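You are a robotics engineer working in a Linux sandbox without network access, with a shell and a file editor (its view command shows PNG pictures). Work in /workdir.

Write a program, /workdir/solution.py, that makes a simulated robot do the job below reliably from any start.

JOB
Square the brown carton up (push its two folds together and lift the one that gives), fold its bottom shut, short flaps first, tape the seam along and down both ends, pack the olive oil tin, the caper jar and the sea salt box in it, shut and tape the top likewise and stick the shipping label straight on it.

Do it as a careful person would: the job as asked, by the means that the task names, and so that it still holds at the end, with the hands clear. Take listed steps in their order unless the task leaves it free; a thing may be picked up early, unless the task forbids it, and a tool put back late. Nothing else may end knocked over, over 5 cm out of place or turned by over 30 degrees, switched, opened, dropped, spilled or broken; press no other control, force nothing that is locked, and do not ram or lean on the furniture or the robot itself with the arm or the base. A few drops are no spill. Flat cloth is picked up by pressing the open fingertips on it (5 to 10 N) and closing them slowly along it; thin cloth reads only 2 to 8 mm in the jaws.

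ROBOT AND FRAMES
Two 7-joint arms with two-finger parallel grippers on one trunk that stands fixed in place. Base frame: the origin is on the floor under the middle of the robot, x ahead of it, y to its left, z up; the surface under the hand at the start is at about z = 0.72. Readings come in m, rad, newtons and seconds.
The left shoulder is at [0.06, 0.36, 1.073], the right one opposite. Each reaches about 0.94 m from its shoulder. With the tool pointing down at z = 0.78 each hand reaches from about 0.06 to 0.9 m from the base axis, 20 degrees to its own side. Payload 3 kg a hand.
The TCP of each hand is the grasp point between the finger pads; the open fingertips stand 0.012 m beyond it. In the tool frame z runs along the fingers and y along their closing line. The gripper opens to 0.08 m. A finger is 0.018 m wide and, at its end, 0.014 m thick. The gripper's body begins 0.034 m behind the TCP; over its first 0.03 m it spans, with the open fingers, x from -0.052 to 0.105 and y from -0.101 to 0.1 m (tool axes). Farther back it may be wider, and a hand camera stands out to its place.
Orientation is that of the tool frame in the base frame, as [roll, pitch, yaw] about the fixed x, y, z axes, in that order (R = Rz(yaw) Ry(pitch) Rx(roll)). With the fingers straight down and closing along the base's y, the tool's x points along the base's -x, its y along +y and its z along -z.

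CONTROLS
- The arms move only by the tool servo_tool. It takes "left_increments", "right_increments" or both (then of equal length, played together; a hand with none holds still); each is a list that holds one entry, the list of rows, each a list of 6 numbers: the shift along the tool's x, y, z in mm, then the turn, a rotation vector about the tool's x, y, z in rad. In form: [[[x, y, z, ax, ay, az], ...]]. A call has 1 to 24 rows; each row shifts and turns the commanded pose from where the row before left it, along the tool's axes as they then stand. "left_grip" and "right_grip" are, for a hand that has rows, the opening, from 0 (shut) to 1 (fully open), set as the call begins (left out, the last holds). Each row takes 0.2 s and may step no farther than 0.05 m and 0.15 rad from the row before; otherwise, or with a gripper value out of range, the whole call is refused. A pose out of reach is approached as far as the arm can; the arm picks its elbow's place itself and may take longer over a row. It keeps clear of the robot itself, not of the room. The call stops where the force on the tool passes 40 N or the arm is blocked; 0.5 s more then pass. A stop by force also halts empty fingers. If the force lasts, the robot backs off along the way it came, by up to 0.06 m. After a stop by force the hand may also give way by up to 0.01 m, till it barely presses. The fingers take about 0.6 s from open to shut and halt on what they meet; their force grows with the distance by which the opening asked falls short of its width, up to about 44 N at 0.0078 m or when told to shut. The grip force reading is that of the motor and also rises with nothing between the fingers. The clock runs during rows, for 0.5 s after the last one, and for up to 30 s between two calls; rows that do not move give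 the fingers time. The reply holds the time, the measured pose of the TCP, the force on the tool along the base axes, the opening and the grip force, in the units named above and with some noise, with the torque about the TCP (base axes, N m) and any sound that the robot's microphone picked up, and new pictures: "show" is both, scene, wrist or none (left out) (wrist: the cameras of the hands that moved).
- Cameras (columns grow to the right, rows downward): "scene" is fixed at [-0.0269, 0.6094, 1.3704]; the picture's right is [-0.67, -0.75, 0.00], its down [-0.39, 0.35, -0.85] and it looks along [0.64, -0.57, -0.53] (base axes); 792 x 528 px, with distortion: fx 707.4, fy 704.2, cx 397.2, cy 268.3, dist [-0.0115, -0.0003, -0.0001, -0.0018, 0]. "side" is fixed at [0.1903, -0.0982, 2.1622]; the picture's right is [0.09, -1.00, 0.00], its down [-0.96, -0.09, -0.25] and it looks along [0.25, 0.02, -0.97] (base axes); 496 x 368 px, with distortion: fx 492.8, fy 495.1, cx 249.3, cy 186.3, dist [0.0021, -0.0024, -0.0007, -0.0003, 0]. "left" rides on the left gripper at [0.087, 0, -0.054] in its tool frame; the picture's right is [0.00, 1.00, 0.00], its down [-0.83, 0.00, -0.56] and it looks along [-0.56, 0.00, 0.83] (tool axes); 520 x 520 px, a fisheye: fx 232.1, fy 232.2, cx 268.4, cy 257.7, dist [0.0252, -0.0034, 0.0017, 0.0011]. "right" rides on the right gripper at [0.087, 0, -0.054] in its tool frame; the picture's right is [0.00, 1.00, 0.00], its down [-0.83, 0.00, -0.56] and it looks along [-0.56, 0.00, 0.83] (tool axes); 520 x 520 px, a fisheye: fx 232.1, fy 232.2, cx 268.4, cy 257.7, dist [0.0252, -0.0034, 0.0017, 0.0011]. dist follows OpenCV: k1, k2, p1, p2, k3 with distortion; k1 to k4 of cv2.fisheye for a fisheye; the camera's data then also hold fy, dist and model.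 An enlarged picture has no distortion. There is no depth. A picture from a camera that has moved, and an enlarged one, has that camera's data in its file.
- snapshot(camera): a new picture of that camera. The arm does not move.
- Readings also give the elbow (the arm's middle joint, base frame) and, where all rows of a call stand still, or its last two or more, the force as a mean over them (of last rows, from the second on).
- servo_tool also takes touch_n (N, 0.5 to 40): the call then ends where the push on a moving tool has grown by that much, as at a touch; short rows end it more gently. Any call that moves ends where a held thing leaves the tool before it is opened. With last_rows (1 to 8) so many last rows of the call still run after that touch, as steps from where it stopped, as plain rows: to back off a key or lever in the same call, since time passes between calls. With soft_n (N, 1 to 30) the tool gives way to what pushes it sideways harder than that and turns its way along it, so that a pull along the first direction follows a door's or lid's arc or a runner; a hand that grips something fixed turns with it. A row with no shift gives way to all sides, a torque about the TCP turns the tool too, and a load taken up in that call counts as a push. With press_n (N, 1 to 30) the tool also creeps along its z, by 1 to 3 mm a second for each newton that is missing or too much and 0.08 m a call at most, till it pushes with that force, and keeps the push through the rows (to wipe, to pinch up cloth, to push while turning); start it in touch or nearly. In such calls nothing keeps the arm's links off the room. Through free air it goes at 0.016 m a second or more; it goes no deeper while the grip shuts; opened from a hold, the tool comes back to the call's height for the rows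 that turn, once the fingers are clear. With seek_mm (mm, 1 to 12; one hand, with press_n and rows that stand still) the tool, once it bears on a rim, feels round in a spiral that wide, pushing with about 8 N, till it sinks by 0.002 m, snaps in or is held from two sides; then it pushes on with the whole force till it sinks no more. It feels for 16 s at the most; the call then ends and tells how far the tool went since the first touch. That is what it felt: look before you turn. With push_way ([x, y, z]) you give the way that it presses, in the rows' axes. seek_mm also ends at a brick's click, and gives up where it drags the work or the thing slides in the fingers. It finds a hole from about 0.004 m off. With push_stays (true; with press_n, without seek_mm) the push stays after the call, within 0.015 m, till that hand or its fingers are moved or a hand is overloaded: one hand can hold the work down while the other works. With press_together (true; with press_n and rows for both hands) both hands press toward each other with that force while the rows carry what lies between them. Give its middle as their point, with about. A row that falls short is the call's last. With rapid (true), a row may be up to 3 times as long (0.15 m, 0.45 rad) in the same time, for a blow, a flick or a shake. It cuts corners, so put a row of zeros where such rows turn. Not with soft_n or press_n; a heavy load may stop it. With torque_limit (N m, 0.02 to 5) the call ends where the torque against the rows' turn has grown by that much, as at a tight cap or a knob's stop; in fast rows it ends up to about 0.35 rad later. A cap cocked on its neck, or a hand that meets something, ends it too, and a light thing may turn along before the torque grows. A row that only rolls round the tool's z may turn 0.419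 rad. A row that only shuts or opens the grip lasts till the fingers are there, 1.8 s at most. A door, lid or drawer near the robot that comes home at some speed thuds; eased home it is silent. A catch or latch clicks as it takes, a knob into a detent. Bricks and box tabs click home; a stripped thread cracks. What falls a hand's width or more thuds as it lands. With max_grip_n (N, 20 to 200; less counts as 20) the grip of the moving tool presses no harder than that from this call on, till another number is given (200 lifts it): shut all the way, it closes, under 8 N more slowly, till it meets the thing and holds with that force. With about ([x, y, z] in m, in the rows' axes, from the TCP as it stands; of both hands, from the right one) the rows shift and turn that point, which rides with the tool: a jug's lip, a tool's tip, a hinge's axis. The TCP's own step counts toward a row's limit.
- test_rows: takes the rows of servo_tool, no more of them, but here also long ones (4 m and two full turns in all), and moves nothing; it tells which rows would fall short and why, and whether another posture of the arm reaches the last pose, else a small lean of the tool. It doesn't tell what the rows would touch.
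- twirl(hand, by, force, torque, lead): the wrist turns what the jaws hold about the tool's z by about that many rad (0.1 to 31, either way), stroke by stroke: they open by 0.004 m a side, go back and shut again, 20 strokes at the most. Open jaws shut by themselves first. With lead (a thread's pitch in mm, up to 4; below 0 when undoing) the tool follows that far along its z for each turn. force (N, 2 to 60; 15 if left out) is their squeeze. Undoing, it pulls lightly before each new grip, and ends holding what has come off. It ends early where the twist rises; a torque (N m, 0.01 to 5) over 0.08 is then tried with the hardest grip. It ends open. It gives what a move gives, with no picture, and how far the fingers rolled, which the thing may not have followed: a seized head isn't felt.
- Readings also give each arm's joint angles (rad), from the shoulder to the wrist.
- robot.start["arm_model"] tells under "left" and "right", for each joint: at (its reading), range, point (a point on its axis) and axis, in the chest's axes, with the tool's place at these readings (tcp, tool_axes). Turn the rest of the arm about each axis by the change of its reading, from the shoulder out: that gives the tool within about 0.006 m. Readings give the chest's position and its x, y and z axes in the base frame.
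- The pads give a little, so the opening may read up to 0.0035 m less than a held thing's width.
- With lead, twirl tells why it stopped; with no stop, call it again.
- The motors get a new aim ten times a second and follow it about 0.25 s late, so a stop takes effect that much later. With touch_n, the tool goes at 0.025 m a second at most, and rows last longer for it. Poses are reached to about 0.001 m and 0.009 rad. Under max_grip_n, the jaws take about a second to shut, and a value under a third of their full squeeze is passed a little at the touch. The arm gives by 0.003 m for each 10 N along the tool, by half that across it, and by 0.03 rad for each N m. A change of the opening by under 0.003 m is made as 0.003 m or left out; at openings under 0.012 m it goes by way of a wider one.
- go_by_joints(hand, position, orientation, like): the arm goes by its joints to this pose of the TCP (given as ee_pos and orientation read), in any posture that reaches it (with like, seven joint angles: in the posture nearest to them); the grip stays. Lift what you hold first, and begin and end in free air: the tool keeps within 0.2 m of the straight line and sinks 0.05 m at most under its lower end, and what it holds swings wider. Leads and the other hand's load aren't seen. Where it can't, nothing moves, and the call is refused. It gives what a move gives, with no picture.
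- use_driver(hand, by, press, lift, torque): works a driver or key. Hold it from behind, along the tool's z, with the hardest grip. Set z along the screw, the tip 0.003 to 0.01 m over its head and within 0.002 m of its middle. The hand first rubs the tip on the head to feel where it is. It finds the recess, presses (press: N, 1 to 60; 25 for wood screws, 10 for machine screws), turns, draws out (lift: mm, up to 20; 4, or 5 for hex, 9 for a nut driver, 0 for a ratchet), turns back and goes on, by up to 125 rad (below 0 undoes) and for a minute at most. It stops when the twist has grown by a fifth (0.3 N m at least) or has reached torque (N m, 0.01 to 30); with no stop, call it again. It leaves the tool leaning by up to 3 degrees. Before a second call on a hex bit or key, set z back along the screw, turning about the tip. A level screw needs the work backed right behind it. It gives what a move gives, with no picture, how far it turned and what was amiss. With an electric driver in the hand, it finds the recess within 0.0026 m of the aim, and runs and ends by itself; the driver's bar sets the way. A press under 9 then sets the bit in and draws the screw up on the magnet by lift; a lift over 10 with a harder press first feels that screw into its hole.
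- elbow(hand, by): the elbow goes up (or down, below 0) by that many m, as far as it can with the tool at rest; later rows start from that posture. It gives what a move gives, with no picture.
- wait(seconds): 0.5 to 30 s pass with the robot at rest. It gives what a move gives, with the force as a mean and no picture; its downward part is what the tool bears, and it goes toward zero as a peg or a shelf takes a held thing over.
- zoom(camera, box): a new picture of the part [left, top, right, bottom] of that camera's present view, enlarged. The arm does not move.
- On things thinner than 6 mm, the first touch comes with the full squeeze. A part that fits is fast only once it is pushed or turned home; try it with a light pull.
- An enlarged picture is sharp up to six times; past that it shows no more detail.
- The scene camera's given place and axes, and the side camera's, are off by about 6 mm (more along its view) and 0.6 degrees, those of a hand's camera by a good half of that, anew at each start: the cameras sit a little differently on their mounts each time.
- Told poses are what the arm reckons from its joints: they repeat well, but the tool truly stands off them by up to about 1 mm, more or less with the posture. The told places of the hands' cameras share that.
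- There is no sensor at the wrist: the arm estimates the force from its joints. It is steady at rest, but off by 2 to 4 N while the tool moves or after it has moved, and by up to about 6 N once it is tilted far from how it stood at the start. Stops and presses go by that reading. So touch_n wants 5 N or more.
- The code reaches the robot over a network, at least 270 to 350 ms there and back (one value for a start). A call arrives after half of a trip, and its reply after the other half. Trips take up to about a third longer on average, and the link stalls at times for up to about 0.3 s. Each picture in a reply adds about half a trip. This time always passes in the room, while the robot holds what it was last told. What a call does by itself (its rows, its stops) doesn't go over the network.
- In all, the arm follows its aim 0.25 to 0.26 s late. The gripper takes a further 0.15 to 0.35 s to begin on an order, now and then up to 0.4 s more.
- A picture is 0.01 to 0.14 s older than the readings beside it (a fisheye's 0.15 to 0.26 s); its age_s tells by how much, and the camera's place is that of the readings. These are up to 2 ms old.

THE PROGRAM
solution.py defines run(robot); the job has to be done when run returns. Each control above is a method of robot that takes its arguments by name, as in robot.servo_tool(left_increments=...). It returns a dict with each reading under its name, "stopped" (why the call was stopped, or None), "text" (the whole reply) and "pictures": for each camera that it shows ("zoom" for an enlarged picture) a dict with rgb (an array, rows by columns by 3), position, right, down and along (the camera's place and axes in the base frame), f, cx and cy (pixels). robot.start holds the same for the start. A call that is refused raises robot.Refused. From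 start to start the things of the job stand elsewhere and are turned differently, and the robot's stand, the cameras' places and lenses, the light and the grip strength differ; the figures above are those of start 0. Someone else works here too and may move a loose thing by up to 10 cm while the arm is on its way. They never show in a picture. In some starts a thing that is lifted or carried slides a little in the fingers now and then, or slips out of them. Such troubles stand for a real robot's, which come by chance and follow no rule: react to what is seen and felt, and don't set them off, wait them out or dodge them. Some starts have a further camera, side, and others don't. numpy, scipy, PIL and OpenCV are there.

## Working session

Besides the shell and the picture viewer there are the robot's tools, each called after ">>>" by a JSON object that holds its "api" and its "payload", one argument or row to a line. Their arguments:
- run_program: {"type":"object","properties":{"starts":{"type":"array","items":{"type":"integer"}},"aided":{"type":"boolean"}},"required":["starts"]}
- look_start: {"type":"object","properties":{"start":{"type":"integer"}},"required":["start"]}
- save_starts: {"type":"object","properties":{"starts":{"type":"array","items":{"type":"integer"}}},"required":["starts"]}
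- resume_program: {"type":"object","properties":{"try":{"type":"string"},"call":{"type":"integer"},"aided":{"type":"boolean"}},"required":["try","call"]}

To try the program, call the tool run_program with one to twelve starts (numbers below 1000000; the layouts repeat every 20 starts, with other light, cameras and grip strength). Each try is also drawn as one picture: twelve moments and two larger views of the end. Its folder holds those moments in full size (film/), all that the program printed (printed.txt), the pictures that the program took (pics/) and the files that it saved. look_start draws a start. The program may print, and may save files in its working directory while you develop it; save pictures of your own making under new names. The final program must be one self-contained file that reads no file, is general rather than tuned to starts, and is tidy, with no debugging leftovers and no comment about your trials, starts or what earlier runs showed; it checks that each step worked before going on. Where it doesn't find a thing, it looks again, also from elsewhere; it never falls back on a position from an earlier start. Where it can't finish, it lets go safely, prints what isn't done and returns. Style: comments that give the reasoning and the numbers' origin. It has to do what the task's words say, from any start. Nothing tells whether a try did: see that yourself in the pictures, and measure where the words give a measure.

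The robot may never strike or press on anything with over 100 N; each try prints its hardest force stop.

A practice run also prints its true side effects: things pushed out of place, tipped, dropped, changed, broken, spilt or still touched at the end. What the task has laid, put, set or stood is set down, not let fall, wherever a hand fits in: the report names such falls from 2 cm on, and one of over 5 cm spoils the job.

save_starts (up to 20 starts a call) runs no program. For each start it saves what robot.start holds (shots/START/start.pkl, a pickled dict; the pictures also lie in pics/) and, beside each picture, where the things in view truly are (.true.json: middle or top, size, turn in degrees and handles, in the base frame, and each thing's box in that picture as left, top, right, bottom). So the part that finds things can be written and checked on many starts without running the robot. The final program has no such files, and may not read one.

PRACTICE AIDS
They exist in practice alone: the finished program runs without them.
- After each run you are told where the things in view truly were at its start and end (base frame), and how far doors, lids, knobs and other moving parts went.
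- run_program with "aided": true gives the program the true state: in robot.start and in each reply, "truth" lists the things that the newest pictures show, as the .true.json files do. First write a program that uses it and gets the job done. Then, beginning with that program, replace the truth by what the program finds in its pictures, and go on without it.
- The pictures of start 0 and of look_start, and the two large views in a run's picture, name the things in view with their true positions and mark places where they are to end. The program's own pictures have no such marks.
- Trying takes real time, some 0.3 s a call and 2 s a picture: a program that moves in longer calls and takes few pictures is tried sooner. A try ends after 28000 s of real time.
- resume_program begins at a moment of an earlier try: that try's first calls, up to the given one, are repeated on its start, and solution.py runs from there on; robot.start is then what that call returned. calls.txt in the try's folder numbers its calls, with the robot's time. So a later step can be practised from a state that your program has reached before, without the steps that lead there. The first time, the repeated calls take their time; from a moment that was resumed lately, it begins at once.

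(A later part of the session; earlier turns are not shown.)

```bash
cd /workdir; sed -n 371,700p dev/src/f_job.py; cat dev/src/z_debug.py
```

```text
        """Turn the carton on the spot and push it across its seam, between the fingers of both hands."""
        arms, box = self.arms, self.box
        goal = goal.level(box.origin[2])
        turned = Place(*box.origin[:2], goal.yaw, box.origin[2])
        self.hover(OPEN, left=raised(nudging(box, 1, 0.04), 0.12), right=raised(nudging(box, -1, 0.04), 0.12))
        arms.both(lambda s, gap: nudging(box, s, gap), [0.02], step=0.02)
        arms.both(lambda s, gap: nudging(box, s, gap), [0.001], step=CREEP)
        arms.both(lambda s, place: nudging(place, s, 0), between(box, turned, 12) + [goal], step=0.01, rest=1)
        arms.both(lambda s, gap: nudging(goal, s, gap), [0.02], step=0.01)
        self.box = goal
        self.see_carton()

    def lay_on_end(self):
        arms = self.arms
        if self.posture != 'upended':
            return
        self.nudge(self.cleared(plan_clamping, self.clouds, self.box))
        goal = self.cleared(plan_on_end, self.clouds, self.box)
        box = self.box
        arms.go(left=raised(clamping(box, 1, 0.04), 0.12), right=raised(clamping(box, -1, 0.04), 0.12), grip=0.05)
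        arms.both(lambda s, gap: clamping(box, s, gap), [0.02], step=0.025)
        # 5 mm into each wall make 8 N, which hold the empty carton.
        arms.both(lambda s, gap: clamping(box, s, gap), [-0.005], step=0.003, rest=2)
        self.put_back = lambda: self.set_down(*HANDS)
        middle = box.level(RIM_UPENDED - HEIGHT / 2)
        way = quarter_turn(middle, goal.level(TABLE + END))
        arms.move(**{hand: carried(arms.aim[hand], middle.origin, way) for hand in HANDS}, step=0.014, turn=0.09)
        arms.move(**{hand: raised(arms.aim[hand], -0.012) for hand in HANDS}, step=0.003, rest=1)
        self.put_back = None
        arms.move(**{hand: [moved(arms.aim[hand], goal.y * SIDE[hand] * 0.025),
                            moved(arms.aim[hand], goal.y * SIDE[hand] * 0.06 + Z * 0.15)] for hand in HANDS}, step=0.025)
        self.expect('on end', goal, [0, 0, 0, 0])
        self.see_carton()

    def stand_up(self):
        if self.posture != 'on end':
            return
        self.packing_place = goal = self.cleared(plan_top, self.clouds)
        for name, place in list(self.room.goods.items()):
            if crowding(self.room, name, place, goal) > 8:
                self.set_aside(name, sweep(self.clouds.top, goal)())
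        point = self.box.at(0.016 - HEIGHT / 2 + SHORT_DROP - FLAP, 0, HALF_L + BOARD / 2)
        self.tip_over(self.box, point, goal.shifted(0, 0, 3).level(TABLE + BOARD + HEIGHT / 2))
        self.expect('upright', goal, [0, 0, 0, 0, 0])
        self.see_carton()

    # ------------------------------------------------------------ flaps

    def fold_bottom_short(self):
        arms, box = self.arms, self.box

        def hands(s, at):
            return short_push(box, s, *at)
        self.hover(OPEN, left=raised(hands(1, (0, 0.04)), 0.12), right=raised(hands(-1, (0, 0.04)), 0.12))
        arms.both(hands, [(0, 0.03)], step=0.03)
        arms.both(hands, [(0, 0)], step=0.005)
        # A crease keeps 55 % of its bend, so they go to 150 degrees to rest nearly level.
        arms.both(hands, [(bend, 0) for bend in (*range(3, 31, 3), *range(35, 151, 5))], rest=2)
        arms.both(hands, [(bend, 0.002) for bend in range(145, 49, -8)])
        self.expect('upended', box, [0, 82, 0, 82, 0])
        self.see_carton()
        if min(self.shape[1], self.shape[3]) < 45 or abs(self.shape[0]) > 10:
            raise Trouble('the short flaps did not fold')

    def shift_to_station(self):
        arms = self.arms
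        goal = self.cleared(plan_bottom, self.clouds).level(RIM_UPENDED)
        pinch = upright_pinch(self.box, 1)
        arms.park(RIGHT)
        self.hover(0.04, left=raised(pinch, 0.1))
        arms.move(left=pinch, step=SLOW)
        self.pinch_flap()
        arms.move(left=raised(upright_pinch(goal, 1), 0.001), step=0.015, turn=0.08, rest=1)
        self.put_back = None
        arms.grip(LEFT, 0.04)
        self.box = goal
        self.see_carton()
        if self.box.apart(goal) > 0.015 or abs(self.box.yaw - goal.yaw) > 5:
            raise Trouble('the carton did not come along')

    def splay(self):
        """Bend the long flaps outward, out of the way of the hand that packs."""
        arms, box = self.arms, self.box

        def hands(s, at):
            return splaying(box, s, *at)
        self.hover(0.06, left=raised(hands(1, (0, 0)), 0.1), right=raised(hands(-1, (0, 0)), 0.1))
        arms.both(lambda s, z: raised(hands(s, (0, 0.018)), z), [0.04], step=0.02)
        arms.both(hands, [(0, 0.018), *((bend, 0) for bend in (*range(0, -31, -3), *range(-35, -141, -5)))], step=0.005, rest=2)
        arms.both(hands, [(bend, 0.003) for bend in range(-140, -59, 8)], step=0.02)
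        self.expect('upright', box, [0, 0, -77, 0, -77])
        self.see_carton()
        if max(self.shape[2], self.shape[4]) > -60:
            raise Trouble('the long flaps did not stay out')

    def unsplay(self):
        arms, box = self.arms, self.box
        start = min(self.shape[2], self.shape[4])

        def hands(s, at):
            return unsplaying(box, s, *at)
        self.hover(0.06, left=raised(hands(1, (start, 0.015)), 0.15), right=raised(hands(-1, (start, 0.015)), 0.15))
        arms.both(lambda s, z: raised(hands(s, (start, 0.015)), z), [0.04])
        arms.both(hands, [(start, 0.015)], step=0.008)
        # They spring back by 25 degrees.
        arms.both(hands, [(bend, 0) for bend in (*np.arange(start, 23, 4), 24)], step=0.005, rest=2)
        arms.both(hands, [(bend, 0) for bend in range(24, -25, -8)])
        self.expect('upright', box, [0, 0, -2, 0, -2])
        self.see_carton()
        if min(self.shape[2], self.shape[4]) < -25:
            raise Trouble('the long flaps did not come up')

    def fold_top_short(self):
        arms, box = self.arms, self.box
        arms.park(RIGHT)
        # The near flap can go deep, over the jar; the far one meets the salt box soon after 100 degrees.
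        for s, deepest in ((-1, 112), (1, 101)):
            arms.go(left=short_press(box, s, 0, 0.08), grip=0)
            arms.move(left=short_press(box, s, 0, 0.015), step=0.02)
            arms.move(left=short_press(box, s, 0), step=0.003)
            arms.move(left=[short_press(box, s, bend) for bend in (*range(2, 41, 2), *range(43, deepest + 1, 3))], rest=2)
            arms.move(left=[*(short_press(box, s, bend, 0.003) for bend in range(deepest, 45, -8)), short_press(box, s, 45, 0.1)])
        self.expect('upright', box, [0, 52, -2, 58, -2])
        self.see_carton()
        if min(self.shape[1], self.shape[3]) < 35:
            raise Trouble('the short flaps did not fold')

    def fold_long(self):
        """Shut the long flaps over the short ones; ends with the left hand holding both down."""
        arms, box = self.arms, self.box
        bends = (0, *range(2, 39, 2))
        arms.go(right=moved(long_press(box, -1, 0, 0.1), -box.y * 0.14), grip=0.06)
        # The long flaps jam on short ones that are not level, so the left hand holds those down at first.
        held = max(self.shape[2], self.shape[4]) < 25
        self.hover(OPEN, left=hold_short(box, 0.12, 0.01, 18))
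        if held:
            arms.move(left=hold_short(box, 0.055, 0.01, 18), step=0.02)
            arms.move(left=[hold_short(box, 0.006, 0.008, 18), hold_short(box, 0.004, -0.005, 18), hold_short(box, 0, -0.005, 5),
                            hold_short(box, -0.006)], step=0.005, turn=0.05)
        arms.move(right=[moved(long_press(box, -1, 0, 0.02), -box.y * 0.05), long_press(box, -1, 0, 0.015)])
        arms.move(right=[long_press(box, -1, bend) for bend in bends], step=0.003)
        arms.move(left=[hold_short(box, 0.07)] * held + [moved(hold_short(box, 0.12), box.y * 0.04)], step=0.02)
        arms.move(left=long_press(box, 1, 0, 0.012), grip=0.06)
        arms.move(left=[long_press(box, 1, bend) for bend in bends], step=0.003)
        arms.both(lambda s, bend: long_press(box, s, bend), range(41, 93, 3), rest=2)
        hold = hold_long(box, -0.008)

        def letting_go(s):
            return [*(long_press(box, s, bend, 0.004) for bend in range(85, 34, -8)), moved(long_press(box, s, 35, 0.03), box.y * s * 0.03)]
        if self.posture == 'upended':
            # The empty carton stays put only if the hold comes down evenly on both flaps.
            arms.move(left=letting_go(1), right=letting_go(-1))
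            arms.go(left=hold_long(box, 0.14), right=moved(arms.aim[RIGHT], Z * 0.1 - box.y * 0.1), grip=OPEN)
            arms.move(left=hold_long(box, 0.06), step=0.02)
            arms.move(left=hold, step=0.005, rest=2)
        else:
            # The top's short flaps would push the long ones open again, so the right hand keeps its flap down meanwhile.
            arms.move(right=moved(long_press(box, -1, 92), box.axes @ vec(0.045, -0.012, 0)), step=0.008)
            arms.move(left=letting_go(1))
            arms.go(left=backed(hold, 0.12), grip=OPEN)
            arms.move(left=backed(hold, 0.03), step=0.01)
            arms.move(left=hold, step=CREEP, rest=2)
            arms.move(right=[backed(arms.aim[RIGHT], 0.05), raised(backed(arms.aim[RIGHT], 0.08), 0.12)], step=0.02)
        self.expect(self.posture, box, SHUT)
        self.see_carton([RIGHT])

    # ------------------------------------------------------------ tape and label

    def take_gun(self):
        """The left hand holds the flaps meanwhile, so this step looks after its own second tries."""
        arms, room = self.arms, self.room
        for _ in range(TRIES):
            place, view = self.seek('tape gun', lambda views: find_gun(views, room.on_table), RIGHT, room.gun.at(0.08, 0))
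            room.gun = place
            pose = holding((place.origin, place.axes), GUN_GRASP)
            arms.go(right=[raised(pose, 0.2), raised(pose, 0.1)], grip=0.05, rest=1)
            place = refit(gun_model, place, 'red', view, self.view(RIGHT))
            if place:
                room.gun, pose = place, holding((place.origin, place.axes), GUN_GRASP)
                arms.move(right=raised(pose, 0.05), step=0.02)
                arms.move(right=pose, step=SLOW)
                self.put_back = self.put_gun
                arms.grip(RIGHT, 0)
                for height, step in ((0.04, 0.01), (0.36, 0.03)):
                    if self.has_gun():
                        arms.move(right=raised(pose, height), step=step)
                if self.has_gun():
                    return
                self.put_back = None
                arms.grip(RIGHT, 0.05)
        raise Trouble('the tape gun does not stay between the fingers')

    def has_gun(self):
        """Its handle is 22 mm thick; a gun that is twisted in the jaws forces them apart."""
        return 0.018 < self.arms.opening(RIGHT) < 0.0255

    def put_gun(self):
        arms, gun = self.arms, self.room.gun
        pose = holding((gun.origin, gun.axes), GUN_GRASP)
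        arms.rise(RIGHT)
        if arms.opening(RIGHT) > 0.018:
            arms.go(right=raised(pose, 0.36), step=0.03, turn=0.1)
            arms.move(right=raised(pose, 0.06), step=0.03)
            arms.move(right=raised(pose, 0.001), step=0.005, touch_n=10)
        self.put_back = None
        arms.grip(RIGHT, 0.05)
        arms.rise(RIGHT)

    def roll_tape(self):
        """One strip: up the far end, along the seam and down the near end."""
        arms, box, r = self.arms, self.box, ROLLER_R

        def gun(x, z, lean):
            return holding(gun_at(box, x, z, lean), GUN_GRASP)
        arms.go(right=[moved(gun(0.06, 0.11, -10), -box.y * 0.1), gun(END + 0.02, 0.08, -15), gun(END + 0.03, 0.02, -25)],
                step=0.03, turn=0.1)
        if not self.has_gun():
            raise Trouble('the tape gun slipped')
        arms.move(right=gun(END + r + 0.012, -0.04, -25), step=0.02)
        # The long gun gives: 9 mm into the wall and 4 mm into the top make the 5 N that stick the tape.
        arms.move(right=gun(END + r - 0.009, -0.04, -25), step=0.003, rest=2)
        arms.heard = ''
        # The roller clears the step at the ends of the flaps: pushed ahead of the hand, it would jam there.
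        arms.move(right=[gun(END + r - 0.009, -0.004, -25), gun(END + r - 0.006, 0.006, -24), gun(END + 0.004, r + 0.005, -20),
                         gun(END - 0.012, r + 0.005, -12), gun(END - 0.018, r - 0.004, -10), gun(0.05, r - 0.004, -5)],
                  step=0.005, rest=2)
        if 'rip' not in arms.heard:
            raise Trouble('the tape did not come off the roll')
        # The first 55 mm of tape hold the flaps, so the left hand can make way.
        arms.move(left=hold_long(box, 0.04), step=0.01)
        arms.go(left=[moved(hold_long(box, 0.08), box.y * 0.15), moved(hold_side(box, 0.08), box.y * 0.1), hold_side(box, 0.015)])
        arms.move(left=hold_side(box, -0.008), step=0.003, rest=2)
        arms.move(right=[gun(-0.04, r - 0.004, 15), gun(0.01 - END, r - 0.004, 30)], step=0.008)
        # On the near end the gun leans far over, or its blade would meet the tape.
        arms.heard = ''
        arms.move(right=[gun(-END - r / 2, r - 0.005, 40), gun(-END - r - 0.004, 0.002, 54), gun(-END - r - 0.004, -0.006, 54),
                         gun(-END - r + 0.006, -0.008, 54), gun(-END - r + 0.006, -0.036, 54)], step=0.0035, rest=1)
        for z, lean in ((-0.044, 54), (-0.05, 54), (-0.05, 44), (-0.05, 40), (-0.05, 36)):
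            arms.move(right=gun(-END - r + 0.0055, z, lean), step=0.0035, turn=0.03, rest=2)
            if 'snap' in arms.heard:
                break
        arms.move(right=gun(-END - 0.03, z, lean), step=CREEP)
        arms.move(right=[gun(-END - 0.04, 0.05, 30), moved(gun(-END, 0.08, 0), -box.y * 0.2)], step=0.03, turn=0.1)
        arms.move(left=hold_side(box, 0.05), step=0.02)

    def shut_and_tape(self):
        arms = self.arms
        if min(self.shape[2], self.shape[4]) < 80:
            self.fold_long()
        else:
            arms.park(RIGHT)
            arms.go(left=hold_long(self.box, 0.1), grip=OPEN)
            arms.move(left=hold_long(self.box, 0.02), step=0.02)
            arms.move(left=hold_long(self.box, -0.008), step=CREEP, rest=2)
        self.take_gun()
        self.roll_tape()
        arms.park(LEFT)
        self.put_gun()
        for hand in HANDS:
            arms.ease(hand, vantage(self.box.at(SIDE[hand] * 0.09, 0), self.box.yaw + 135 - 90 * SIDE[hand], 0.11, 0.16, 20))
        views = self.see_carton(views=[self.view(hand) for hand in HANDS])
        seam, *legs = tape_cover(self.box, views)
        print('  tape', fm((seam, *legs), 3), views[0].name)
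        if seam < 0.85 or min(legs) < 0.03:
            raise Trouble(f'the tape covers {seam:.0%} of the seam and runs {min(legs) * 1000:.0f} mm down one end')

    def stick_label(self):
        arms, room = self.arms, self.room
        goal = self.cleared(plan_labelling, self.clouds, self.box)
        if goal is not self.box:
            self.nudge(goal)
        box = self.box
        arms.park(RIGHT)
        room.label, _ = self.seek('label', lambda views: find_label(views, room.on_table), LEFT, room.label.origin)
        fetch, pull = label_way(room.label)
        arms.go(left=[raised(fetch[0], 0.15), fetch[0]], grip=0.04)
        arms.move(left=fetch[1], step=0.01)
        arms.move(left=fetch[2:], step=0.005, rest=1)
        arms.grip(LEFT, 0)
        arms.move(left=pull, step=0.005)
        # As on the leaflet, it goes in the middle of one half of the top. It hangs at 47 degrees:
        # its far end touches first, and then the hand lets it down.
        spot = box.shifted(LABEL_L / 2, HALF_W + BOARD - LABEL_W / 2)

        def laying(x, z, pitch):
            return label_pinch(spot, x, 0, z, pitch)
        arms.go(left=laying(-0.067, 0.11, 35), step=0.02, turn=0.07, rest=3)
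        arms.move(left=[laying(-0.067, 0.069, 35), laying(-0.078, 0.054, 35), laying(-0.086, 0.038, 40),
                        laying(-0.089, 0.025, 48), laying(-0.088, 0.017, 55)], step=CREEP, turn=0.04, rest=2)
        arms.grip(LEFT, 0.012)
        arms.move(left=laying(-0.118, 0.02, 55), step=0.003, rest=2)
        arms.move(left=[laying(-0.135, 0.035, 55), laying(-0.135, 0.1, 70)], step=0.01)
        arms.go(left=top_grip(spot.shifted(-0.019, 0), RIM_UPRIGHT + 0.08, 0), grip=0.03)
        for x in (-0.019, -0.057, -0.09):
            pressing = top_grip(spot.shifted(x, 0), RIM_UPRIGHT - 0.003, 0)
            arms.move(left=raised(pressing, 0.025), step=0.02)
            arms.move(left=pressing, step=CREEP, rest=2)
            arms.move(left=raised(pressing, 0.03), step=0.01)
        views = self.views_round(box.origin)
        self.see_carton(views=views)
        label = find_label(views, lambda x, y: Place(x, y, 0).apart(self.box) < END, RIM_UPRIGHT + BOARD)
        print('  label', label and (fm(self.box.local(label.origin) * 1000, 1), wrap(label.yaw - self.box.yaw, period=180)))

    def steps(self):
        return [('finding the things', self.survey),
                ('squaring the carton', self.square),
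                ('turning its bottom up', self.upend),
                ('folding the short bottom flaps', self.fold_bottom_short),
                ('moving it to where it is taped', self.shift_to_station),
                ('shutting and taping the bottom', self.shut_and_tape),
                ('laying it on its end', self.lay_on_end),
                ('standing it on its bottom', self.stand_up),
                ('opening the top', self.splay),
                *((f'packing the {name}', lambda name=name: self.pack(name)) for name in GOODS),
                ('raising the long top flaps', self.unsplay),
                ('folding the short top flaps', self.fold_top_short),
                ('shutting and taping the top', self.shut_and_tape),
                ('sticking the label on', self.stick_label)]


def run(robot):
    job = Job(robot)
    steps = job.steps()
    for k, (name, step) in enumerate(steps):
        try:
            job.do(name, step)
        except Trouble as trouble:
            print(f'{trouble}. Not done: ' + ', '.join(name for name, _ in steps[k:]))
            return
    print('The carton is packed, taped and labelled.')

# ================================================================ DEV ONLY
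import sys, json, pickle, base64, traceback, time, zlib
np.set_printoptions(precision=1, suppress=True, linewidth=200)
class D: log=None; n=0; truth={}; first={}; pics=0; last=[]; t0=0
def print(*a):
    if D.log is None: D.log=open('log.txt','w')
    D.log.write(' '.join(str(x) for x in a)+'\n'); D.log.flush()
def fm(v,k=0): return '('+','.join(f'{x:.{k}f}' for x in v)+')'
def fp(p): return 'None' if p is None else ('(%.0f,%.0f,%.1f)'%(p.origin[0]*1000,p.origin[1]*1000,p.yaw) if isinstance(p,Place) else str(p))
def enc(o):
    if isinstance(o,(Place,Eye,Room)): return {'__c':type(o).__name__,**{k:enc(v) for k,v in vars(o).items()}}
    if isinstance(o,dict): return {k:enc(v) for k,v in o.items()}
    if type(o) in (list,tuple): return type(o)(enc(v) for v in o)
    if isinstance(o,np.ndarray) and o.size>3000: return o.astype(np.float16)
    return o
def dec(o):
    if isinstance(o,dict) and '__c' in o:
        x=object.__new__(globals()[o['__c']]); vars(x).update({k:dec(v) for k,v in o.items() if k!='__c'}); return x
    if isinstance(o,dict): return {k:dec(v) for k,v in o.items()}
    if type(o) in (list,tuple): return type(o)(dec(v) for v in o)
    if isinstance(o,np.ndarray) and o.dtype==np.float16: return o.astype(float)
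    return o
_call=Arms.call
def call(self,control,**kw):
    D.n+=1
    try: r=_call(self,control,**kw)
    except Trouble as t: D.n-=1; print('  REFUSED',str(t)[:200]); raise
    for t in r.get('truth',[]) or []: D.truth[t['name']]=t
    ex=[l for l in r['text'].split('\n') if l and not l.startswith(('clock','left_','right_','chest','camera','picture')) and 'joints allow' not in l and 'every row' not in l]
    if control in('snapshot','zoom'): ex=[l for l in ex if l.startswith('heard')]
    ex=[l for l in ex if set(l[6:].replace(',',' ').split())!={'rip'}]
    if ex: print(f'  #{D.n}',control[:5],' | '.join(ex)[:260])
    if 'left_ee_pos' in r:
        with open('q.txt','a') as f:
            f.write(f"{D.n} {r['clock']:.0f} {control[:5]} "+' '.join(f"{h[0].upper()}{fm(np.array(r[h+'_ee_pos'])*1000)} F{fm(r[h+'_contact_force'])} o{r[h+'_opening']*1000:.1f} q{fm(r[h+'_joint angles'],1)}" for h in HANDS)+'\n')
        for h in HANDS:
            if np.linalg.norm(r[h+'_contact_force'])>26: print(f'  #{D.n} FORCE',h,fm(r[h+'_contact_force']))
    return r
Arms.call=call
_view=Job.view
def view(self,hand):
    old=D.truth; D.truth={}
    v=_view(self,hand); name=f'v{D.n:03d}{hand[0]}'; v.name=name; v.truth=D.truth; D.truth={**old,**D.truth}
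    cv2.imwrite(name+'.png',v.picture['rgb'][...,::-1])
    json.dump({**{k:np.asarray(x).tolist() for k,x in v.picture.items() if k!='rgb'},'hand':hand,'mount':v.eye.mount.tolist(),'cast':v.eye.cast.tolist(),'level':v.eye.table_level,'truth':v.truth},open(name+'.json','w'))
    for n,t in v.truth.items():
        if n in (*GOODS,'red tape gun','brown carton') and 'centre' in t:
            if n in D.first and math.dist(D.first[n],t['centre'])>0.006 and n!='brown carton': print(f'  #{D.n} moved {n} {fm(np.array(D.first[n])*1000)}->{fm(np.array(t["centre"])*1000)} yaw{t["yaw"]} tilt{t["tilt"]}')
            D.first[n]=t['centre']
    return v
Job.view=view
def carton_error(blocks,yaw,T,lying):
    walls=blocks[::3]; mid=walls[:,0]+walls[:,1:].sum(1)/2; es=[]
    for n in ('brown carton','brown carton back wall','brown carton left wall','brown carton right wall'):
        if n in T:
            d=mid-T[n]['centre']; es.append(d[np.argmin(np.linalg.norm(d,axis=1))])
    s='e'+fm(np.mean(es,0)*1000,1)+'max%.1f'%(np.linalg.norm(es,axis=1).max()*1000) if es else ''
    if 'brown carton' in T: s+=' dyaw%.1f'%wrap(yaw-T['brown carton']['yaw'],period=90)
    return s+' '+' '.join(''.join(w[0] if w!='back' else 'k' for w in k.split()[2:])+f"={T[k]['now']:.0f}" for k in sorted(T) if 'now' in T[k] and 'carton' in k and abs(T[k]['now'])>2.5 and 'back wall' not in k and 'right wall' not in k)
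_locate=Job.locate
def locate(self,posture,guess,views):
    numbers,agree=_locate(self,posture,guess,views); T={k:t for v in views for k,t in v.truth.items()}
    with open('fits.txt','a') as f: f.write(json.dumps([[k for k,p in POSTURES.items() if p is posture][0],list(guess),[v.name for v in views],list(numbers),agree])+'\n')
    print(f'  #{D.n} see {fp(Place(*numbers[:3]))} d{fm((numbers-guess)[:2]*1000)} {fm(numbers[3:])} a{agree:.2f}',carton_error(posture.model(numbers),numbers[2],T,False))
    return numbers,agree
Job.locate=locate
def thing_error(p,n):
    t=D.truth.get(n)
    if not p or not t or 'centre' not in t: return ''
    off={'red tape gun':('handles',7,0),'shipping label':('centre',0,90)}.get(n,('centre',0,0)); c=t[off[0]]; c=c[0] if off[0]=='handles' else c
    e=Place(c[0],c[1],t['yaw']+off[2]).local(p.origin)*1000
    return 'e(%.1f,%.1f,%.1f)'%(e[0]-off[1]+5.5*(n==TIN),e[1],0 if n==JAR else wrap(p.yaw-t['yaw']-off[2],period=360 if n in(TIN,'red tape gun') else 180))
def logged(name,thing=None):
    f=globals()[name]
    def g(*a,**k):
        t=time.process_time(); r=f(*a,**k); t=time.process_time()-t
        if isinstance(r,Plan): print(f'  {name} {fp(r.choice)} {r.blocking or ""} {t:.1f}s')
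        else: n=thing or a[0]; print(f'  {name} {n[-3:]} {fp(r)}',thing_error(r,n))
        return r
    g.__name__=name; globals()[name]=g
for _n in [n for n in globals() if n.startswith('plan_')]+['find_good']: logged(_n)
_refit=refit
def refit(model,place,tint,a,b):
    r=_refit(model,place,tint,a,b); n='red tape gun' if tint=='red' else tint if isinstance(tint,str) else SALT; print('  refit',b.name,fp(r),thing_error(r,n)); return r
logged('find_gun','red tape gun'); logged('find_label','shipping label')
_do=Job.let_go
def let_go(self):
    D.pics+=1; print(f'  TROUBLE{D.pics} #{D.n}',''.join(f'{f.name}:{f.lineno} ' for f in traceback.extract_tb(sys.exc_info()[2])[1:]))
    for c in ('scene',*HANDS):
        r=self.arms.call('snapshot',camera=c); cv2.imwrite(f'y{D.pics}_{c}.png',r['pictures'][c]['rgb'][...,::-1])
    _do(self)
Job.let_go=let_go
def run(robot):
    job=Job(robot); first=0
    if 'RESUME' in globals():
        S=pickle.loads(zlib.decompress(base64.b64decode(RESUME))); first=S['k']; D.n+=S['n']; vars(job).update(dec(S['job'])); job.arms.aim=S['aim']
    try:
        for k,(name,step) in enumerate(job.steps()):
            if k<first: continue
            if k>=globals().get('LAST',99): break
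            pickle.dump(dict(k=k,n=D.n,aim=job.arms.aim,job=enc({a:v for a,v in vars(job).items() if a not in('arms','clouds')})),open(f'state{k}.pkl','wb'))
            print(f"[{k}] {name} #{D.n} t{job.arms.reading['clock']:.0f}")
            job.do(name,step)
            if k==0:
                print('  cal',carton_error(job.carton_blocks(),job.box.yaw,D.truth,True),[fm(e.mount*1000,1) for e in job.eyes.values()],fp(job.box))
        print('DONE',f"t{job.arms.reading['clock']:.0f}")
    except Exception as e:
        print('FAILED',f'#{D.n}',repr(e)[:300]); print(''.join(f'{f.name}:{f.lineno} ' for f in traceback.extract_tb(e.__traceback__)))
        for c in ('scene',*HANDS): cv2.imwrite(f'z_{c}.png',robot.snapshot(camera=c)['pictures'][c]['rgb'][...,::-1])
```

```bash
cd /workdir; dev/B; cat dev/L; cat dev/M; nproc
```

```text
#!/bin/bash
d=$(ls -d /workdir/runs/* | sort -V | tail -1); echo $d; cat $d/log.txt | cut -c1-${1:-200}; tail -5 $d/printed.txt 2>/dev/null
#!/usr/bin/env python3
"""M cols width names... : montage of pictures of the last run -> /tmp/a.jpg"""
import sys,glob,cv2,numpy as np,os,re
ds=sorted(glob.glob('/workdir/runs/*'),key=lambda d:int(os.path.basename(d).split('_')[0]))
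d=ds[-1]; a=sys.argv[1:]
if a[0].startswith('@'): d=[x for x in ds if int(os.path.basename(x).split('_')[0])==int(a[0][1:])][0]; a=a[1:]
n,w=int(a[0]),int(a[1]); fs=[]
for p in a[2:]: fs+=sorted(glob.glob(os.path.join(d,p+'.png')))
ims=[]
for f in fs:
    i=cv2.imread(f); i=cv2.resize(i,(w,int(w*i.shape[0]/i.shape[1])),interpolation=cv2.INTER_AREA)
    cv2.putText(i,os.path.basename(f)[:-4],(4,16),0,0.5,(0,255,255),1,cv2.LINE_AA); ims.append(i)
rows=[]
for k in range(0,len(ims),n):
    r=ims[k:k+n]; h=max(i.shape[0] for i in r)
    r=np.hstack([np.pad(i,((0,h-i.shape[0]),(0,0),(0,0))) for i in r]); rows.append(np.pad(r,((0,0),(0,n*w-r.shape[1]),(0,0))))
cv2.imwrite('/tmp/a.jpg',np.vstack(rows),[1,90])
2
```

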